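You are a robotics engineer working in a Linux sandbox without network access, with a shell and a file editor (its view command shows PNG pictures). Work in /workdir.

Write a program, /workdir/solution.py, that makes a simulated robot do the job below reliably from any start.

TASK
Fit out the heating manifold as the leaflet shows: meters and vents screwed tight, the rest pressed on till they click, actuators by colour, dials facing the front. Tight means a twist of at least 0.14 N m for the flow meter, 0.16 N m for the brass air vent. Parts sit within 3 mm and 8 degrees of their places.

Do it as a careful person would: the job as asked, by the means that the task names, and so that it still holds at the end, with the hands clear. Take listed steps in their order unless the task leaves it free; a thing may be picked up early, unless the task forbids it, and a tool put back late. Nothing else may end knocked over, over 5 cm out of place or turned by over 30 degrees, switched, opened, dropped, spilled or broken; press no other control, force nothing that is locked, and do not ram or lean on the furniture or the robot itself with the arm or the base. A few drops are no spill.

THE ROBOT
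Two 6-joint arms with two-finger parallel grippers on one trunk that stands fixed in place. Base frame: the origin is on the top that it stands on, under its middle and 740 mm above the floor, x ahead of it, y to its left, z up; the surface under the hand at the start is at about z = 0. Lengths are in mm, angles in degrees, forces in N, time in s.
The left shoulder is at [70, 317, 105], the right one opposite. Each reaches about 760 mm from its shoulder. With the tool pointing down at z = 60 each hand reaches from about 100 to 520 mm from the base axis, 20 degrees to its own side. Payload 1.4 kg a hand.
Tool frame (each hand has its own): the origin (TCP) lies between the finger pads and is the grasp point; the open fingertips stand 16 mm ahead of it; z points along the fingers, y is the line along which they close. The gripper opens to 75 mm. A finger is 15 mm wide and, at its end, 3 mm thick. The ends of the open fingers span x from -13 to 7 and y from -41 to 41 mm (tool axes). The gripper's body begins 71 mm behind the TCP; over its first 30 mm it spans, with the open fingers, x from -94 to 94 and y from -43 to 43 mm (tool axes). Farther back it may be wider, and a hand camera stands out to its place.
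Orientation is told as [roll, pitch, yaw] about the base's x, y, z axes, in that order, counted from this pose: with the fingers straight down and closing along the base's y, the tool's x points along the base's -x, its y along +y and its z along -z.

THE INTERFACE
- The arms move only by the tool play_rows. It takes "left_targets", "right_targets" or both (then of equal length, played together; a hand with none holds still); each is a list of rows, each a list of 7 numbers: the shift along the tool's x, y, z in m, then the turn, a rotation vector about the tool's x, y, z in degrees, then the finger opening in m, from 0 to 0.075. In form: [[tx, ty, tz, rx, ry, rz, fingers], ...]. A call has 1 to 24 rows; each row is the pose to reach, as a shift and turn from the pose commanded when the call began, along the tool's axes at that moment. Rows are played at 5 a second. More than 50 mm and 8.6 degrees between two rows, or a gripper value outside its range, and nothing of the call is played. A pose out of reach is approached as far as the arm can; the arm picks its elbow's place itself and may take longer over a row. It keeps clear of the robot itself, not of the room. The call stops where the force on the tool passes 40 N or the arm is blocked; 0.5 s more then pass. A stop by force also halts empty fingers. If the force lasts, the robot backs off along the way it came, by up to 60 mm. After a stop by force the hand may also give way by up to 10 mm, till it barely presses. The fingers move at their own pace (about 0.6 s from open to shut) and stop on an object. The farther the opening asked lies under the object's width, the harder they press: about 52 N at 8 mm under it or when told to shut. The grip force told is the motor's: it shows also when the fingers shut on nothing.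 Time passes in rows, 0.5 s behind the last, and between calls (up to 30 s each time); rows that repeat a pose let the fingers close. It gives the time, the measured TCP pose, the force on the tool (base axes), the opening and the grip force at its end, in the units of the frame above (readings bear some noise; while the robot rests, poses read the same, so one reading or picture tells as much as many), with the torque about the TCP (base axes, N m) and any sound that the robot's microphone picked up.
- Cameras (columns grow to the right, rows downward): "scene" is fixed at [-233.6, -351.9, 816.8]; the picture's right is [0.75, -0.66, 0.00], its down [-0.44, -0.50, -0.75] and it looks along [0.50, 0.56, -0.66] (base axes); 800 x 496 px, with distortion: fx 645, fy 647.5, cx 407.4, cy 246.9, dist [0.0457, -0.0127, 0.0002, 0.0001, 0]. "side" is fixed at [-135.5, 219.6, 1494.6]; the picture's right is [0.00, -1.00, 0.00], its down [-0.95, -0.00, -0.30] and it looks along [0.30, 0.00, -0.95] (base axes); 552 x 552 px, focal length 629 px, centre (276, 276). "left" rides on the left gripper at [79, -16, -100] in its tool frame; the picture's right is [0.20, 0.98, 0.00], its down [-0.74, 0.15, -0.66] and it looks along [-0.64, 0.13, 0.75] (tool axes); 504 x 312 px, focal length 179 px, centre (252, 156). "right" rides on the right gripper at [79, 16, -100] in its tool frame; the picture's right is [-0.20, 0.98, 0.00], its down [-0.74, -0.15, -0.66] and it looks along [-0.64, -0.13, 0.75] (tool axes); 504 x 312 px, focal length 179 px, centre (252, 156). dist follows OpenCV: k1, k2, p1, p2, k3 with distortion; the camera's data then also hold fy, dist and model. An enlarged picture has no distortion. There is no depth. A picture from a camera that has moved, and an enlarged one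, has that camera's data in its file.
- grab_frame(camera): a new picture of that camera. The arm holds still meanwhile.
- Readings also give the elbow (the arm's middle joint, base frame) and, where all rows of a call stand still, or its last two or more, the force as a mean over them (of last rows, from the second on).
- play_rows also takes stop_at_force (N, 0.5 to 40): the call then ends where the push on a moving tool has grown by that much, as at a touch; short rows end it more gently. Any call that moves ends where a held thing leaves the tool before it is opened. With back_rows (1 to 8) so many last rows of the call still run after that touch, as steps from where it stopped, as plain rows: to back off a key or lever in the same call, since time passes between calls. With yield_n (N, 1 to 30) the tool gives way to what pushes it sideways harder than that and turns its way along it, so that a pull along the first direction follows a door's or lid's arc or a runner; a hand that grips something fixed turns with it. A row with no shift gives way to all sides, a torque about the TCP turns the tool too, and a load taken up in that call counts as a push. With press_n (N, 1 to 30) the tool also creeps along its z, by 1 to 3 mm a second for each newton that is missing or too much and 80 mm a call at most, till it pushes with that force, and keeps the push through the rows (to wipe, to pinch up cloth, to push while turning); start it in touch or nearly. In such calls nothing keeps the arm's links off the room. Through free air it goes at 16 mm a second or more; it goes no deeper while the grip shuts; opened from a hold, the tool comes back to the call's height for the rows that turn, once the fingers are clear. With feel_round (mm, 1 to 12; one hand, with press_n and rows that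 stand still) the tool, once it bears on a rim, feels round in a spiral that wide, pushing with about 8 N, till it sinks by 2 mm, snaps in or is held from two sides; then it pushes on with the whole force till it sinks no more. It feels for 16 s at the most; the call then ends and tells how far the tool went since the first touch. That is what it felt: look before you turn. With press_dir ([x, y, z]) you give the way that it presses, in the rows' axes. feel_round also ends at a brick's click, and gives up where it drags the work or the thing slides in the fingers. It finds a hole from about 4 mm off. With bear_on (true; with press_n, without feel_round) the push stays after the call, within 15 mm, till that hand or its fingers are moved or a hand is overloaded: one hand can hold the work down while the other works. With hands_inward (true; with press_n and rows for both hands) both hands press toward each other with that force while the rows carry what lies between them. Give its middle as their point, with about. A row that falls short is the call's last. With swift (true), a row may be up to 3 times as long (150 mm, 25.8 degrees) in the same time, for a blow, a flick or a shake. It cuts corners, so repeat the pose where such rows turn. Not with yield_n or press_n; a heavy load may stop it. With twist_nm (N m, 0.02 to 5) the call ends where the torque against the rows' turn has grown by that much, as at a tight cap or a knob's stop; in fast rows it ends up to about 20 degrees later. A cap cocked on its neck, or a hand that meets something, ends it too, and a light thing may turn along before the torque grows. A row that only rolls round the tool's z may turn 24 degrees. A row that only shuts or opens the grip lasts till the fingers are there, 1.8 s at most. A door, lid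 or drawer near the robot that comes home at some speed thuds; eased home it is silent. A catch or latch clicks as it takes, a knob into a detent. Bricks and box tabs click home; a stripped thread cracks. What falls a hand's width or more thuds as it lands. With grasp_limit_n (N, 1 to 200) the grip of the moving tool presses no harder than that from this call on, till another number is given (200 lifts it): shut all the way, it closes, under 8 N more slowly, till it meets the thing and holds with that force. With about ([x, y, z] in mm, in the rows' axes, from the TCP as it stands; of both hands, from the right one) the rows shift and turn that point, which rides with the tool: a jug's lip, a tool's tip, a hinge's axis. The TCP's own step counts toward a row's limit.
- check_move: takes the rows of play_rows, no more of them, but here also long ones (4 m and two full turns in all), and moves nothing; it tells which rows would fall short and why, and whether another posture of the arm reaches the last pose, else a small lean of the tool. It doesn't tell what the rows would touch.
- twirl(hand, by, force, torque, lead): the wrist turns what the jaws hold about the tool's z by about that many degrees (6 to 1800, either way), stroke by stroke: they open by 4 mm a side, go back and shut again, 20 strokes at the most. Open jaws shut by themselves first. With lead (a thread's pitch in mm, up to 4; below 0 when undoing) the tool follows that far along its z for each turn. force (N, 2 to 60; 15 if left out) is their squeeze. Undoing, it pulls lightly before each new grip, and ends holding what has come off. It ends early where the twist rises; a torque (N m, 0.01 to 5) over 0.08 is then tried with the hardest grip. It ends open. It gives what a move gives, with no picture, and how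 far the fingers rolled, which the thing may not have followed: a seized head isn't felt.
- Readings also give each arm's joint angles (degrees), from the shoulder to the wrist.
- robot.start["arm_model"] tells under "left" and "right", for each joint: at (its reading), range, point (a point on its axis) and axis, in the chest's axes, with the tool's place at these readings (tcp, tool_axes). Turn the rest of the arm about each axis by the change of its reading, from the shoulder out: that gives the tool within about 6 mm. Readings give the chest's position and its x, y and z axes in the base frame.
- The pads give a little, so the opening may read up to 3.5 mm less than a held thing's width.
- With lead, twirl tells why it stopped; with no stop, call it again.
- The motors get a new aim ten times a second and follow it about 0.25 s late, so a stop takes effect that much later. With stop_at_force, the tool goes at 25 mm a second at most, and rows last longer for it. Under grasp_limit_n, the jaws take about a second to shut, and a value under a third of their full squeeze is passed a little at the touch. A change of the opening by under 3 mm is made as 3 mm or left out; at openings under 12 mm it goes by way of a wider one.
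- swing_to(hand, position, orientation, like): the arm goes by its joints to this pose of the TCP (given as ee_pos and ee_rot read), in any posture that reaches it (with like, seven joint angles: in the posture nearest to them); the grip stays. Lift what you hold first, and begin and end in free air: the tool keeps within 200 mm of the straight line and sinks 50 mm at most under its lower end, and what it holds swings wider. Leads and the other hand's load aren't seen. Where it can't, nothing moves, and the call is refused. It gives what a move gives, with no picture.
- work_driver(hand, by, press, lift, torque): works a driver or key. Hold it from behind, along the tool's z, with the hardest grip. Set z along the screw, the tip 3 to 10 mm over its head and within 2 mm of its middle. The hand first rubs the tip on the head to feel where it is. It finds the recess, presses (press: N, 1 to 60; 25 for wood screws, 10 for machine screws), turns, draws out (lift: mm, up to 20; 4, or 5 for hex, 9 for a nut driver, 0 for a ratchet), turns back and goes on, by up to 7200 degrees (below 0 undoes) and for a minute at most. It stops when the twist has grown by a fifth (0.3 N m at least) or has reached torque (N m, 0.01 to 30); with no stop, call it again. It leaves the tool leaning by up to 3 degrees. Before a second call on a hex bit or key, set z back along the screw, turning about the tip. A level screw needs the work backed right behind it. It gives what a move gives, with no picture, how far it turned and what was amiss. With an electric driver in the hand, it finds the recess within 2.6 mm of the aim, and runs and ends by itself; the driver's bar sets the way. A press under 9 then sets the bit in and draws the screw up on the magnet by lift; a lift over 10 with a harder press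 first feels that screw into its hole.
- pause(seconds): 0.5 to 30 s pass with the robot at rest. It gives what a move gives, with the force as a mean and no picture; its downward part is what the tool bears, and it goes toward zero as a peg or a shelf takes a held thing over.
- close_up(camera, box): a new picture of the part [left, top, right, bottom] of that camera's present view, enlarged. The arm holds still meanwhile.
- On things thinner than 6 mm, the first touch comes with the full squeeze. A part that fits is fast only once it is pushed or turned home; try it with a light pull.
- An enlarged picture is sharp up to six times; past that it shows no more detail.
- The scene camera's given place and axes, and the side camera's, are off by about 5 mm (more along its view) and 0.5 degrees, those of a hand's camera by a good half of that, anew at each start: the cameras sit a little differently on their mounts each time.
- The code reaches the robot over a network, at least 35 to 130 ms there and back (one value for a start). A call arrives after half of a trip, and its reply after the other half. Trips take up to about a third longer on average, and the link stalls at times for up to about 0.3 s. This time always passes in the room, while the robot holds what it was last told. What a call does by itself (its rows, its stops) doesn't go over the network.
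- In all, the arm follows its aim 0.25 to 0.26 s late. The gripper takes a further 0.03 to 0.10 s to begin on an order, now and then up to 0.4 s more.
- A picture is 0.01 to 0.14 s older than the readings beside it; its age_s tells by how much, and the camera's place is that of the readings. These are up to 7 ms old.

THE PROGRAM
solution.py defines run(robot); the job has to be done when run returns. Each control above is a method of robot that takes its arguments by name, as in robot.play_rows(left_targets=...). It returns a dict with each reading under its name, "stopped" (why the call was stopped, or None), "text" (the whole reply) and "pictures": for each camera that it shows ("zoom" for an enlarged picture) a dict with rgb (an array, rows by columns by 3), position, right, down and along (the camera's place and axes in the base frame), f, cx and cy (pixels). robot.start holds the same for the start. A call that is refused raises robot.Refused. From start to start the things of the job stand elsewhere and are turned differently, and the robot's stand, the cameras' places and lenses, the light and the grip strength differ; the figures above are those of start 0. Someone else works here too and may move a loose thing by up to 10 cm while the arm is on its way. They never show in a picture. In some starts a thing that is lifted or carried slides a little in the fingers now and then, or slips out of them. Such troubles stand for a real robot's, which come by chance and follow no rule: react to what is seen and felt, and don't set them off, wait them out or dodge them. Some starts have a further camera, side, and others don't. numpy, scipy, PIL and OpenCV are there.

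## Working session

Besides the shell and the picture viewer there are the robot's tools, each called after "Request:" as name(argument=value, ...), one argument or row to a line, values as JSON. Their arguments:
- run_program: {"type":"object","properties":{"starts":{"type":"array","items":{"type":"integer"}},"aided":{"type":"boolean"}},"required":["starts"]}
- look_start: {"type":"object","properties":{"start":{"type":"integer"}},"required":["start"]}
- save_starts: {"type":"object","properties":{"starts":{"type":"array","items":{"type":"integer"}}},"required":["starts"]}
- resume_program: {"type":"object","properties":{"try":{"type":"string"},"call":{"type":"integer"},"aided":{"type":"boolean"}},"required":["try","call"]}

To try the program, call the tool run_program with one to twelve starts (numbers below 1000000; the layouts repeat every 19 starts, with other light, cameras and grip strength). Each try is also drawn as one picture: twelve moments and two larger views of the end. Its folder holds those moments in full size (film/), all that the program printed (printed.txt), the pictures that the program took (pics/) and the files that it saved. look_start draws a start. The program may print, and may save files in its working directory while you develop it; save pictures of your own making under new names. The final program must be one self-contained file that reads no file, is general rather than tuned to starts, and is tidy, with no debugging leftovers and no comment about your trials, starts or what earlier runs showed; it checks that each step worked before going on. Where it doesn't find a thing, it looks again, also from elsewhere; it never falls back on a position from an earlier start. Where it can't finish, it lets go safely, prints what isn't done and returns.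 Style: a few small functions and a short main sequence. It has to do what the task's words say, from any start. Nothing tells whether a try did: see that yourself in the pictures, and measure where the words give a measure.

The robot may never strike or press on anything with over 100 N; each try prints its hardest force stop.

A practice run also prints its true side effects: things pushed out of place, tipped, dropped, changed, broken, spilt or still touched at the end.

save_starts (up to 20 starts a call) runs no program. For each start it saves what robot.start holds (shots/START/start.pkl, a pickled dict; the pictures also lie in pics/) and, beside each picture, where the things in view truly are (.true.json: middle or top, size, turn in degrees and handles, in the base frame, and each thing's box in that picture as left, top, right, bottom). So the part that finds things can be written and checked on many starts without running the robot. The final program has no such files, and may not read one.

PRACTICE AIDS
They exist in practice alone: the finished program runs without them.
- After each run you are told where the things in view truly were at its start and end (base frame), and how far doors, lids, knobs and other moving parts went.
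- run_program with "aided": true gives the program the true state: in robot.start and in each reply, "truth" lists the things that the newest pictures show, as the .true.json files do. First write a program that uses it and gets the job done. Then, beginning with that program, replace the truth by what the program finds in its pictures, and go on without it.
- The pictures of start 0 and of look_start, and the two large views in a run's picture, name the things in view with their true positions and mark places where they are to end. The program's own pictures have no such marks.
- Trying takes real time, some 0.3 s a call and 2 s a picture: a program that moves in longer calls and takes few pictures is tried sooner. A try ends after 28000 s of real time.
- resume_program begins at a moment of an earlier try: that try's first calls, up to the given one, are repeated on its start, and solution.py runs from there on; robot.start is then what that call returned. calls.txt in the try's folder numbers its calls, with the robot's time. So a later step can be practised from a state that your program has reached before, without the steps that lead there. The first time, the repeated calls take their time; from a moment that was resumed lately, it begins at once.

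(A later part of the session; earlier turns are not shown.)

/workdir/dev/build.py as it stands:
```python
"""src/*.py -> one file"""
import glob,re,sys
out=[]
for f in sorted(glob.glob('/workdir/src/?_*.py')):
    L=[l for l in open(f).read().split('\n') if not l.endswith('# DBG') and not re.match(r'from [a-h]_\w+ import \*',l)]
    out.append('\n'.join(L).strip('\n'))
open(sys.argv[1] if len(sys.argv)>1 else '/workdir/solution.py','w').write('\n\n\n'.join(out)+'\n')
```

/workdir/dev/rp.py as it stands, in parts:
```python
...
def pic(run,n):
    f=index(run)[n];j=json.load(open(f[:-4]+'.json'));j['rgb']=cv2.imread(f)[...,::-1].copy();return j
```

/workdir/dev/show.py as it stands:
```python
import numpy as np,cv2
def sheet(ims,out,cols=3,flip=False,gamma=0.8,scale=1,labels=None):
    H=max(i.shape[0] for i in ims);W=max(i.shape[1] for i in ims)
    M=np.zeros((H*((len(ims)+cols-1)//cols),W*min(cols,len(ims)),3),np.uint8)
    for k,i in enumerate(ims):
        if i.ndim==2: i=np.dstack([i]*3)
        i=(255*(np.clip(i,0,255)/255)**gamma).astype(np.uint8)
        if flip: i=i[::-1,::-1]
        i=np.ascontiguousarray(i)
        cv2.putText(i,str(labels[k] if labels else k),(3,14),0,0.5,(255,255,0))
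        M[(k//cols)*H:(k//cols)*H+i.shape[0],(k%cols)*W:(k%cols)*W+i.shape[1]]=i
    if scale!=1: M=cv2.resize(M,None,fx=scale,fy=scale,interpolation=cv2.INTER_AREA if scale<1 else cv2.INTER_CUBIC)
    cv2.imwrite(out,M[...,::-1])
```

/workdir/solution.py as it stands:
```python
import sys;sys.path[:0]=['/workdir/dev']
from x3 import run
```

```bash
cd /workdir; python dev/build.py; wc solution.py; python -c "import solution"; grep -n "log(\|snap(\|keep(" solution.py | head; cat dev/dbg.py; cat dev/lg.sh; cat dev/pick.py; cat dev/why.py; cat dev/fix.py
```

```text
 1754 10675 83543 solution.py
344:    log = np.log(np.asarray(rgb, np.float32) + 6)
927:        total, weight = total + worth[..., None] * np.log(sample(view.smooth, view.project(points)) + 6), weight + worth
"""development logging; the final build has none of it"""
import sys,pickle,time,os
import numpy as np,cv2
np.set_printoptions(precision=1,suppress=True,linewidth=220)
STATE=dict(calls=0,t=0,file=None,n=0)
def log(*a):
    text=' '.join(f'{x:.2f}' if isinstance(x,(float,np.floating)) else str(x) for x in a)
    if STATE['file']: STATE['file'].write(f"{STATE['calls']:4d} {text}\n");STATE['file'].flush()
    elif STATE.get('loud',True): print(text)
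def snap(name,view,things,others=()):
    if not STATE['file']: return
    from c_sight import outline,apply
    im=view.rgb.copy()
    for t in things:
        P,N,E=outline(t,view.T[:3,3],2,[o for o in [*things,*others,*view.gripper] if o is not t])
        for u in view.project(apply(t.T,P)):
            if abs(u).max()<2000: cv2.circle(im,tuple(((u-0.5)*16).astype(int).tolist()),12,(0,255,255),-1,cv2.LINE_AA,4)
    os.makedirs('snaps',exist_ok=True);cv2.imwrite(f"snaps/{STATE['calls']:04d}_{name.replace(' ','_')}.jpg",im[::-1,::-1,::-1])
def keep(name,bench,views=False):
    if not STATE['file']: return
    import copy
    b=copy.copy(bench);b.time=STATE['t'];b.robot=None;b.arms=[copy.copy(a) for a in bench.arms]
    for a in b.arms: a.robot=None;a.reply={k:v for k,v in a.reply.items() if k!='pictures'}
    b.views=[copy.copy(v) for v in bench.views] if views else []
    for v in b.views: v.smooth=None;v.toned={}
    os.makedirs('states',exist_ok=True);pickle.dump(b,open(f"states/{STATE['calls']:04d}_{name.replace(' ','_')}.pkl",'wb'))
class Spy:
    def __init__(s,r,calls=0):
        s.r=r;s.start=r.start;s.Refused=r.Refused;STATE['file']=open('log.txt','w');STATE['calls']=calls
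    def __getattr__(s,n):
        f=getattr(s.r,n)
        def g(**k):
            try: r=f(**k)
            except s.Refused as e:
                log('!! refused',n,str(e)[:200]);raise
            STATE['calls']+=1;STATE['t']=r.get('time',STATE['t'])
            said=[l for l in r['text'].split('\n') if 'heard' in l or 'stopped' in l or 'out of reach' in l]
            if said: log('  !',n,' | '.join(said)[:260])
            if r.get('truth'): STATE['truth']=r['truth']
            return r
        return g
def truth(arm,part,tag='',point=None):
    """aided runs: zoom on a part and log where it truly is"""
    v=arm.zoom(part.corners() if point is None else point,25);snap('t '+tag,v,[part])
    word={'dial':'gauge|dial|thermo'}.get(part.kind,part.kind)
    import re
    T=[t for t in STATE.get('truth',[]) if re.search(word,t['name'])]
    log('  TRUTH',tag,[{k:x for k,x in t.items() if k in('middle','top','size','turned','turn','tilt')} for t in T] or [t['name'] for t in STATE.get('truth',[])],'mine',part.centre())
#!/bin/bash
# lg.sh run lo hi [extra grep -v]
r=$1; [ "$r" = last ] && r=$(ls /workdir/runs | tail -1)
awk -v a=${2:-0} -v b=${3:-99999} '$1>=a && $1<=b' /workdir/runs/$r/log.txt | grep -v -E "${4:-  miss|   back|^ *[0-9]+     [a-z]}" | cut -c1-${5:-160}
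"""pick.py cols run:call[:pattern] ... -> tmp/s.png"""
import sys,glob,cv2
sys.path.insert(0,'/workdir/dev')
from show import sheet
F=[]
for a in sys.argv[2:]:
    r,c,*p=a.split(':');run=sorted(glob.glob(f'/workdir/runs/*_start{r}'))[-1]
    F+=sorted(glob.glob(f'{run}/snaps/{int(c):04d}_*{p[0] if p else ""}*'))
cols=int(sys.argv[1])
sheet([cv2.imread(f)[...,::-1] for f in F],'/workdir/tmp/s.png',cols,labels=[f.split('/')[-3][9:]+' '+f.split('/')[-1][:-4] for f in F],gamma=0.7,scale=min(1,3/cols)*0.9)
import sys;sys.path[:0]=['/workdir/src','/workdir/dev']
from h_work import *
import pickle,glob,fix
def state(run,n):
    f=[f for f in sorted(glob.glob(f'/workdir/runs/{run}/states/*')) if int(f.split('/')[-1][:4])<=n][-1];print(f.split('/')[-1]);return fix.update(pickle.load(open(f,'rb')))
def name(b,o): return getattr(o,'name',None) or next((n for n in('table','manifold','rack','leaflet') if getattr(b,n) is o),'wall/arm')
def near(b,a,part,T,op,n=3):
    q=a.reaching(T);B=a.balls(q,op);R=[]
    for o in b.obstacles(a,part):
        c=clearance([o],B[:,None],15);R.append((c.min(),name(b,o),apply(inv(T),B[c.argmin(),:3]).round()))
    return 'q',q.round(),'res',reserve(q).round(),'self',a.self_gaps(q[None],op).round(),[(round(c,1),nm,x) for c,nm,x in sorted(R,key=lambda r:r[0])[:n] if c<15]
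def best(b,part,T,G=None,n=3,**k):
    G=G or GRASPS[part.kind];E=np.array([eases(b,a,part,[T],G,**k)[0] for a in b.arms])
    for i in np.argsort(-E.ravel())[:n]:
        a,g,s=np.unravel_index(i,E.shape);X=T@spins(part)[s]@G[g].tool
        print(b.arms[a].name,'g',GRASPS[part.kind].index(G[g]),'s',s,round(E[a,g,s],1),'y',X[:3,1].round(2),'z',X[:3,2].round(2),*near(b,b.arms[a],part,X,opening_for(G[g].width,T)))
"""brings an old pickled state up to date"""
from h_work import *
def update(b):
    b.__dict__.setdefault('bad_poses',[])
    for p in b.parts:
        n=Part(p.kind,p.colour);p.solids,p.points,p.balls,p.lifted_solids=n.solids,n.points,n.balls,n.lifted_solids
    for a in b.arms:
        for k in ('clicked','taken_at','grasp'): a.__dict__.setdefault(k,None)
    return b
```

Request:
run_program(
  starts=[30],
)

```text
start 30: the program ran to its end; ended at 2846 s after 1534 calls; force stops 0; side effects: none; picture: runs/046_start30/film.png
truly, at the start (base frame, mm): flow meter middle [274.0, -365.0, 53.0], turned -93.0 degrees; flow meter middle [271.0, -431.0, 53.0], turned -93.0 degrees; flow meter middle [268.0, -497.0, 53.0], turned -93.0 degrees; flow meter middle [338.0, -368.0, 53.0], turned -93.0 degrees; red locking collar middle [361.0, 207.0, 11.0], turned -19.0 degrees; red locking collar middle [176.0, -44.0, 11.0], turned -165.0 degrees; red locking collar middle [238.0, -147.0, 11.0], turned 80.0 degrees; red locking collar middle [450.0, 32.0, 11.0], turned -65.0 degrees; brass air vent middle [335.0, -434.0, 52.0], turned -93.0 degrees; brass air vent middle [332.0, -500.0, 52.0], turned -93.0 degrees; green actuator middle [364.0, 131.0, 26.0], turned -109.0 degrees; yellow actuator middle [490.0, 231.0, 21.0],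 turned -10.0 degrees; purple actuator middle [563.0, 91.0, 21.0], turned -166.0 degrees; orange actuator middle [262.0, 193.0, 26.0], turned -86.0 degrees; red valve handle middle [296.0, 100.0, 9.0], turned -112.0 degrees; blue valve handle middle [346.0, 350.0, 9.0], turned -126.0 degrees
truly, at the end (base frame, mm): flow meter middle [285.0, -190.0, 121.0], turned 19.0 degrees; flow meter middle [285.0, -90.0, 121.0], turned 2.0 degrees; flow meter middle [285.0, -140.0, 121.0], turned -55.0 degrees; flow meter middle [285.0, -240.0, 121.0], turned 14.0 degrees; red locking collar middle [285.0, -90.0, 95.0], turned 89.0 degrees; red locking collar middle [285.0, -140.0, 95.0], turned -178.0 degrees; red locking collar middle [285.0, -240.0, 95.0], turned 5.0 degrees; red locking collar middle [285.0, -190.0, 95.0], turned -82.0 degrees; brass air vent middle [375.0, -306.0, 160.0], turned -48.0 degrees; brass air vent middle [285.0, -306.0, 120.0], turned -34.0 degrees; green actuator middle [375.0, -90.0, 156.0], turned -94.0 degrees; yellow actuator middle [375.0, -140.0, 156.0], turned 139.0 degrees; purple actuator middle [375.0, -190.0, 156.0], turned 120.0 degrees; orange actuator middle [375.0, -240.0, 156.0], turned -71.0 degrees; red valve handle middle [285.0, 32.0, 104.0], turned 90.0 degrees; blue valve handle middle [375.0, 32.0, 144.0], turned 91.0 degrees
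All parts are fitted.
```

View /workdir/runs/046_start30/film.png

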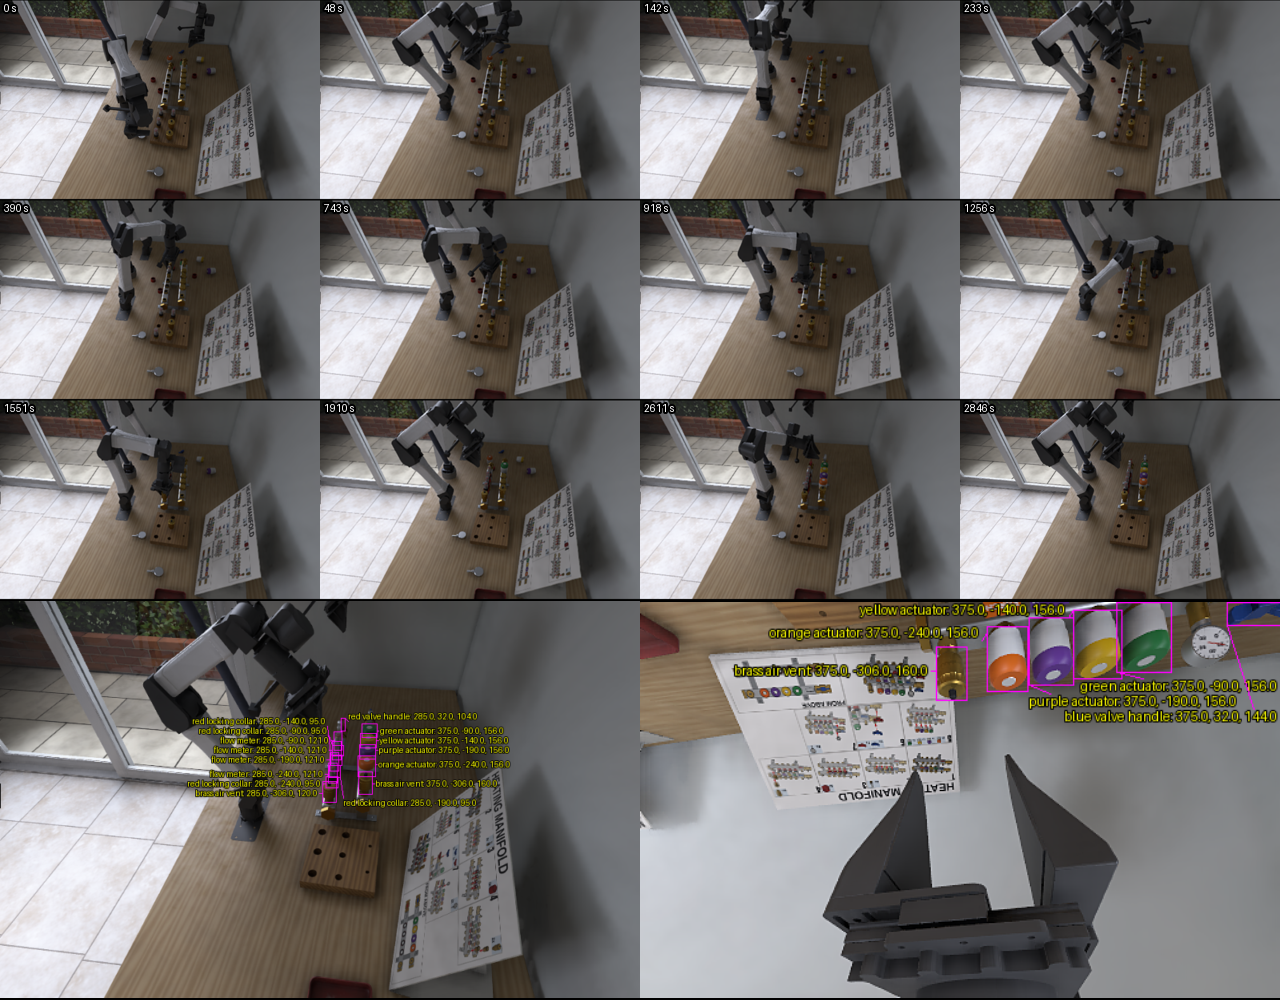

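```bash
cd /workdir; ls runs/046_start30 runs/046_start30/film; cp solution.py old/solution_046.py; ls runs/046_start30/pics | tail -3; tail -5 runs/046_start30/calls.txt | cut -c1-200
```

```text
runs/046_start30:
calls.txt
film
film.png
pics
printed.txt
solution.py

runs/046_start30/film:
00_0s.png
01_48s.png
02_142s.png
03_233s.png
04_390s.png
05_743s.png
06_918s.png
07_1256s.png
08_1551s.png
09_1910s.png
10_2611s.png
11_2846s.png
979_zoom.png
999_zoom.json
999_zoom.png
1530 2836.1 s play_rows
1531 2837.2 s play_rows
1532 2839.2 s play_rows
1533 2843.9 s play_rows
1534 2846.2 s play_rows
```

```bash
cd /workdir; grep -h -E "check dial" runs/04[45]_*/log.txt | cut -c1-120; cat dev/snaps.py; cat dev/rp.py; cat dev/ed.py; ls runs | tail -30 | tr '\n' ' '
```

```text
1363   check dial 0.56 [ 0.5 -0.1  1.6  0.1  0.2 -1.5]
1462   check dial 0.74 [ 0.5 -0.2  1.5  0.   0.1 -1.7]
1731   check dial 0.67 [ 0.4 -0.2  1.3 -0.   0.2 -1.6]
1823   check dial 0.77 [ 0.3 -0.1  0.8  0.2  0.1 -0.1]
1618   check dial 0.70 [ 0.7 -0.1  1.2 -0.2  0.1 -0.9]
1708   check dial 0.74 [ 0.6 -0.3  1.4  0.   0.1 -2.7]
1665   check dial 0.40 [-0.2 -0.1  1.1 -0.2  0.8 51.5]
1752   check dial 0.63 [ 0.3 -0.3  1.5  0.   0.1  3.4]
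1317   check dial 0.56 [ 0.4 -0.1  1.7  0.1  0.2  0.4]
1525   check dial 0.70 [ 0.3  0.   1.4 -0.3  0.1  3.2]
1639   check dial 0.36 [ 0.1 -0.1  2.9  0.1  0.1 -1.1]
1714   check dial 0.76 [ 0.7 -0.3  1.3  0.   0.1 -1.4]
1425   check dial 0.27 [ 0.1 -0.2  1.6  0.   0.1  1.6]
1539   check dial 0.58 [ 0.4  0.1  1.4 -0.   0.1  3.7]
1421   check dial 0.43 [ 0.2 -0.2  1.8 -0.1  0.2 -2. ]
1509   check dial 0.72 [ 0.7 -0.4  0.6 -0.1  0.1 -2. ]
1382   check dial 0.51 [ 0.2 -0.1  1.5 -0.1  0.2 -1.9]
1457   check dial 0.61 [ 0.3 -0.3  1.6  0.1  0.1  3.8]
"""snaps.py run pattern [lo hi] [cols] : contact sheet -> tmp/s.png"""
import sys,glob,os,cv2
sys.path.insert(0,'/workdir/dev')
from show import sheet
run,pat=sys.argv[1:3];lo,hi=(map(int,sys.argv[3:5]) if len(sys.argv)>4 else (0,99999));cols=int(sys.argv[5]) if len(sys.argv)>5 else 3
F=[f for f in sorted(glob.glob(f'/workdir/runs/{run}/snaps/*{pat}*')) if lo<=int(os.path.basename(f)[:4])<=hi][:cols*4]
sheet([cv2.imread(f)[...,::-1] for f in F],'/workdir/tmp/s.png',cols,labels=[os.path.basename(f)[:-4] for f in F],gamma=0.7,scale=min(1,3/cols)*0.9)
"""pictures of a run by call number"""
import glob,os,json,cv2,functools
@functools.cache
def index(run):
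    F=sorted((f for f in glob.glob(f'/workdir/runs/{run}/pics/*.png') if not os.path.basename(f).startswith('000')),key=lambda f:int(os.path.basename(f).split('_')[0]))
    C=[int(l.split()[0]) for l in open(f'/workdir/runs/{run}/calls.txt') if 'grab_frame' in l or 'close_up' in l]
    return dict(zip(C[::-1],F[::-1]))
def pic(run,n):
    f=index(run)[n];j=json.load(open(f[:-4]+'.json'));j['rgb']=cv2.imread(f)[...,::-1].copy();return j
def sub(p,a,b):
    p='/workdir/src/'+p;s=open(p).read();assert s.count(a)==1,(p,s.count(a),a);open(p,'w').write(s.replace(a,b))
def func(p,name,text,indent=''):
    """replace a whole function or method"""
    import re
    p='/workdir/src/'+p;L=open(p).read().split('\n')
    i=next(k for k,l in enumerate(L) if l.startswith(indent+'def '+name+'('))
    j=next((k for k in range(i+1,len(L)) if L[k].strip() and len(L[k])-len(L[k].lstrip())<=len(indent)),len(L))
    while not L[j-1].strip(): j-=1
    new=text.strip('\n').split('\n') if text else []
    if not text:
        while j<len(L) and not L[j].strip(): j+=1
    open(p,'w').write('\n'.join(L[:i]+new+L[j:]))
036_start16 036_start17 036_start4 036_start5 036_start6 036_start8 036_start9 037_start0 037_start3 038_start2 038_start5 039_start5 040_start5 041_start5 042_start0 043_start19 043_start20 043_start22 043_start23 044_start19 044_start21 044_start22 044_start24 045_start25 045_start26 045_start27 045_start28 045_start29 045_start31 046_start30 
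```

```bash
cd /workdir; python - <<'E'
import sys,glob,cv2
sys.path.insert(0,'dev')
from show import sheet
F=sorted(glob.glob('runs/04[45]_*/snaps/*check_dial*'))
sheet([cv2.imread(f)[...,::-1] for f in F],'/workdir/tmp/s.png',5,labels=[f.split('/')[-3][9:]+' '+f.split('/')[-1][:4] for f in F],gamma=0.7,scale=0.55)
E
```

```text
(no output)
```

View /workdir/tmp/s.png

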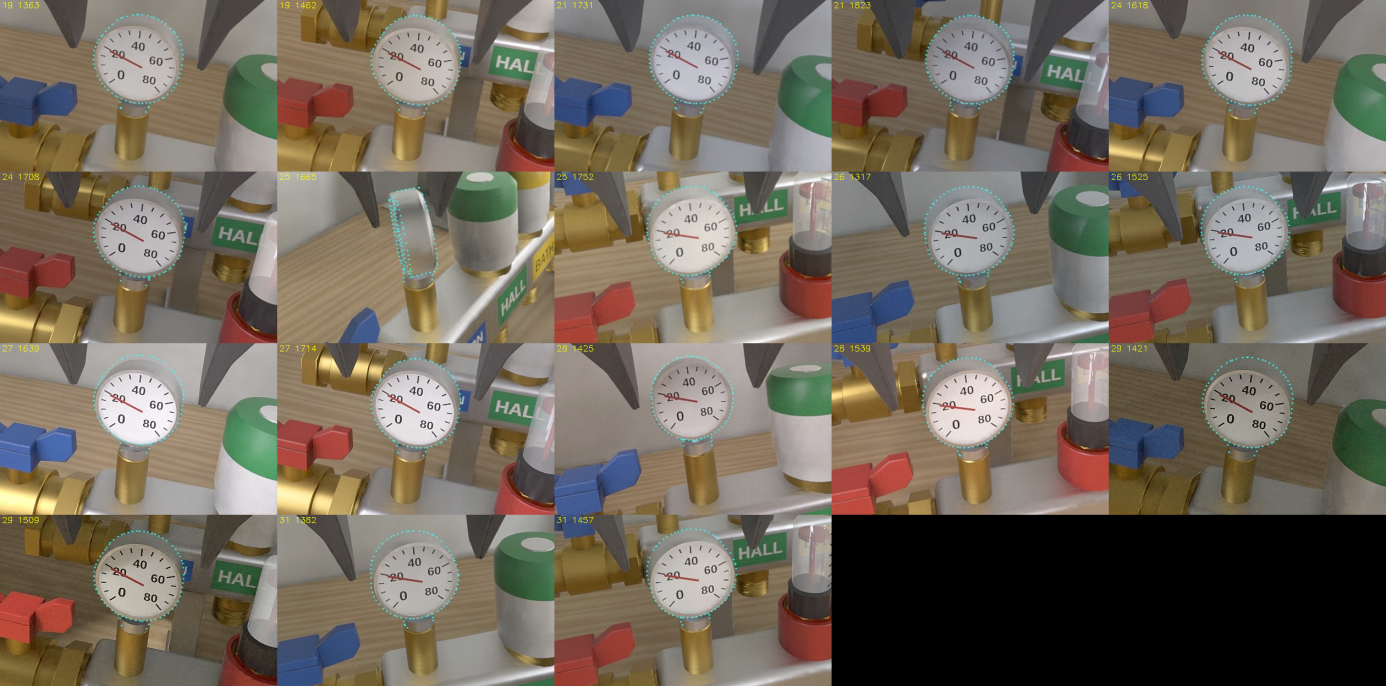

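```bash
cd /workdir; dev/lg.sh 045_start27 1330 1560 | grep -v -E "seat|push|route" | head -70; python dev/snaps.py 045_start27 dial 1330 1560 4
```

```text
1342    at [ 0.2  0.8  0.1 -0.1 -0.1  0.1]
1343   grip 17.60 for 18 54.20
1345   ! play_rows heard: snap
1348 == dial
1348  pick dial [427.  751.   35.4] 10.42 left 13
1352   inspect dial 0.00 -0.82 [-7.1  2.2 -0.6] [ 0.   0.  -4.8]
1352 !! SETBACK the dial is not where it was
1368   found dial [213.  91.  35.] 63.37
1368  pick dial [212.7  91.   35.1] 11.25 left 2
1373   inspect dial 0.15 0.33 [-2.8 -4.6 -0.1] [  0.   -0.  -27.7]
1378    at [-0.9 -1.6 -1.2 -0.  -0.1 -0.2]
1379   grip 37.20 for 14 55.50
1379 !! SETBACK the fingers missed the dial
1407   found dial [163.  85.   8.] 208.84
1407  pick dial [162.9  85.5   7.7] 6.70 left 58
1411   inspect dial 0.18 0.33 [ 3.5  4.3 -0.2] [ 0.   0.  18.7]
1416    at [-1.9 -0.8  0.4 -0.1  0.1  0. ]
1417   grip 39.20 for 40 54.20
1420   held 0.18 [-1.6  0.2 -0.5  0.2  2.2 -0.2] of 0.18 0.07 0.27 -20.00
1420  deliver 10.36 [375.2 380.4 124.7]
1428   held 0.25 [-2.6  0.1  0.3  0.4  1.8  0.1] of 0.16 0.25 0.30 -16.00
1433   lowered [-0.2  0.4 14. ] tilt 0.32 [-0.6, 0.0, 0.7]
1441   rests [ 2.5 -0.2 -6.1]
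1443   ! play_rows heard: thud
1443   turn dial 134.41 -100.81 489.55 6
1452    at [-0.3  0.1 -1.   0.1 -0.1 -0.2]
1453   grip 0.00 for 14 40.90
1453 !! SETBACK the fingers missed the dial
1478   found dial [427. -13.  35.] 67.00
1478  pick dial [426.7 -13.4  35.5] 11.45 left 10
1482   inspect dial 0.17 0.19 [ 1.8  1.  -0.2] [ 0.   0.  -8.3]
1489    at [ 0.  -1.8 -1.1 -0.1  0.1 -0.1]
1490   grip 0.00 for 40 42.40
1490 !! SETBACK the fingers missed the dial
1520   found dial [174. 716.   7.] 242.04
1520  pick dial [173.9 716.3   7.2] 7.83 left 41
1525   inspect dial 0.00 -0.83 [ 6.6 10.2 -0.1] [-0.  -0.   5.2]
1530    at [-1.4  0.5 -0.9  0.1  0.2 -0.3]
1531   grip 0.00 for 40 40.80
1531 !! SETBACK the fingers missed the dial
1547   found dial [280. 503.   7.] 223.42
1547  pick dial [280.1 502.7   7.3] 7.75 left 49
1552   inspect dial 0.90 0.60 [ 0.9 -0.1  3.5] [-0.  -0.  -0.6]
1557    at [-0.9  0.3  0.2  0.  -0.1  0.2]
1558   grip 38.40 for 40 55.30
```

View /workdir/tmp/s.png

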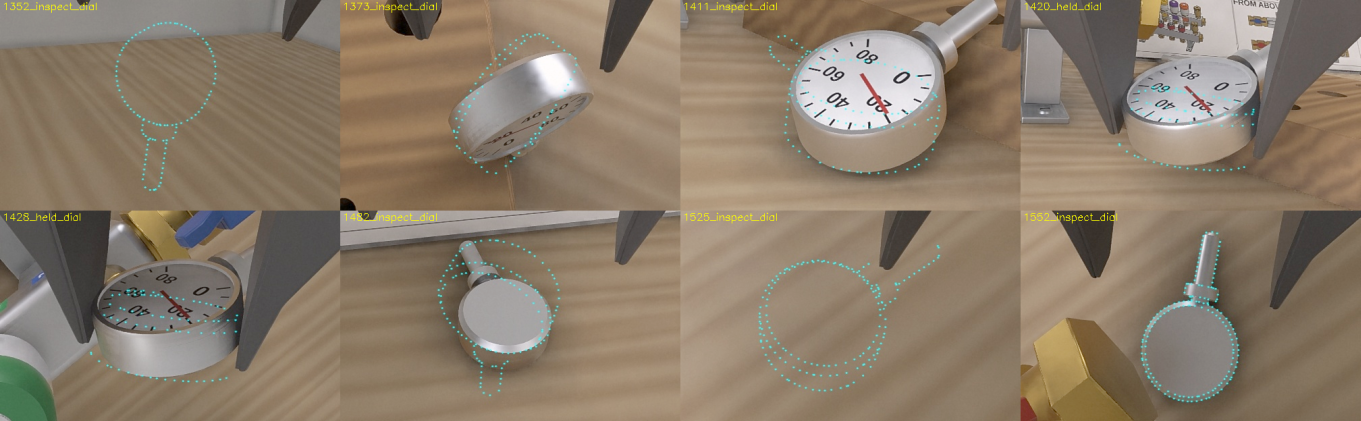

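```bash
cd /workdir; python - <<'E'
import sys;sys.path[:0]=['dev']
from rp import *
j=pic('045_start27',1373);print({k:(v if k!='rgb' else v.shape) for k,v in j.items()})
j=pic('045_start27',1372);print({k:(v if k!='rgb' else v.shape) for k,v in j.items()})
E
for k in meter vent collar actuator handle dial; do echo -n "$k: "; for r in runs/04[45]_*; do awk -v k=$k '/ == /{on=($0~k)} on&&/  held /{print $3}' $r/log.txt; done | sort -n | awk '{a[NR]=$1} END{printf "n=%d low:",NR; for(i=1;i<=14;i++) printf " %s",a[i]; print " median",a[int(NR/2)]}'; done;  for k in meter vent collar actuator handle dial; do echo -n "$k: "; grep -h "inspect.* $k" runs/04[45]_*/log.txt | sed -E 's/.*inspect [a-z ]+ ([-0-9.]+) ([-0-9.]+).*/\1\/\2/' | sort -n | awk '{a[NR]=$1} END{printf "n=%d low:",NR; for(i=1;i<=14;i++) printf " %s",a[i]; print " median",a[int(NR/2)]}'; done; cat dev/show.py
```

```text
{'position': [243.9, 102.4, 221.0], 'right': [0.3665, -0.9265, 0.0851], 'down': [-0.8362, -0.2878, 0.467], 'along': [-0.4082, -0.2422, -0.8801], 'f': 858.4, 'cx': 240.0, 'cy': 336.0, 'age_s': 0.036, 'rgb': (312, 504, 3)}
{'position': [243.8, 102.3, 221.0], 'right': [0.3663, -0.9266, 0.0852], 'down': [-0.8362, -0.2876, 0.467], 'along': [-0.4082, -0.2423, -0.8801], 'f': 178.8, 'cx': 252.0, 'cy': 156.0, 'age_s': 0.036, 'rgb': (312, 504, 3)}
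meter: n=80 low: 0.68 0.70 0.73 0.74 0.74 0.76 0.77 0.77 0.78 0.78 0.79 0.80 0.80 0.80 median 0.84
vent: n=41 low: 0.63 0.65 0.67 0.69 0.72 0.73 0.73 0.73 0.73 0.73 0.73 0.74 0.75 0.76 median 0.79
collar: n=136 low: 0.06 0.11 0.16 0.28 0.57 0.62 0.65 0.65 0.67 0.67 0.68 0.68 0.68 0.68 median 0.78
actuator: n=132 low: 0.46 0.49 0.50 0.51 0.52 0.52 0.54 0.56 0.56 0.56 0.59 0.60 0.62 0.63 median 0.82
handle: n=70 low: 0.19 0.20 0.20 0.22 0.26 0.27 0.45 0.46 0.48 0.51 0.52 0.53 0.54 0.55 median 0.65
dial: n=57 low: 0.18 0.25 0.51 0.52 0.54 0.54 0.55 0.56 0.57 0.58 0.60 0.60 0.62 0.62 median 0.67
meter: n=40 low: 0.56/-0.03 0.74/-0.00 0.75/0.10 0.80/0.17 0.82/0.06 0.82/0.32 0.83/0.04 0.84/0.72 0.85/0.21 0.86/0.10 0.86/0.75 0.87/0.00 0.87/0.26 0.87/0.63 median 0.89/0.71
vent: n=21 low: 0.44/0.47 0.45/0.00 0.48/0.52 0.58/0.62 0.59/0.55 0.62/0.56 0.62/0.61 0.63/0.56 0.64/0.63 0.65/0.59 0.65/0.60 0.65/0.63 0.67/0.55 0.68/0.62 median 0.65/0.59
collar: n=85 low: 0.00/-0.93 0.00/-0.95 0.00/-0.96 0.00/-0.96 0.00/-0.97 0.00/-0.97 0.09/0.05 0.14/0.15 0.17/0.49 0.48/0.22 0.51/0.21 0.57/0.81 0.62/0.52 0.62/0.66 median 0.72/0.69
actuator: n=75 low: 0.00/-0.65 0.00/-0.92 0.02/-0.41 0.10/-0.50 0.33/0.59 0.34/0.63 0.59/0.68 0.72/0.62 0.74/0.72 0.75/0.70 0.76/0.59 0.77/0.09 0.77/0.26 0.77/0.55 median 0.95/0.57
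handle: n=106 low: 0.36/0.73 0.43/0.47 0.43/0.63 0.44/0.85 0.45/0.56 0.46/0.68 0.47/0.89 0.49/0.67 0.50/0.57 0.51/0.53 0.51/0.71 0.51/0.88 0.52/0.87 0.53/0.74 median 0.69/0.88
dial: n=45 low: 0.00/-0.82 0.00/-0.83 0.03/-0.01 0.05/-0.52 0.15/0.33 0.17/0.19 0.18/0.33 0.48/0.62 0.52/0.38 0.61/0.43 0.62/0.24 0.62/0.29 0.65/0.44 0.65/0.78 median 0.73/0.86
import numpy as np,cv2
def sheet(ims,out,cols=3,flip=False,gamma=0.8,scale=1,labels=None):
    H=max(i.shape[0] for i in ims);W=max(i.shape[1] for i in ims)
    M=np.zeros((H*((len(ims)+cols-1)//cols),W*min(cols,len(ims)),3),np.uint8)
    for k,i in enumerate(ims):
        if i.ndim==2: i=np.dstack([i]*3)
        i=(255*(np.clip(i,0,255)/255)**gamma).astype(np.uint8)
        if flip: i=i[::-1,::-1]
        i=np.ascontiguousarray(i)
        cv2.putText(i,str(labels[k] if labels else k),(3,14),0,0.5,(255,255,0))
        M[(k//cols)*H:(k//cols)*H+i.shape[0],(k%cols)*W:(k%cols)*W+i.shape[1]]=i
    if scale!=1: M=cv2.resize(M,None,fx=scale,fy=scale,interpolation=cv2.INTER_AREA if scale<1 else cv2.INTER_CUBIC)
    cv2.imwrite(out,M[...,::-1])
```

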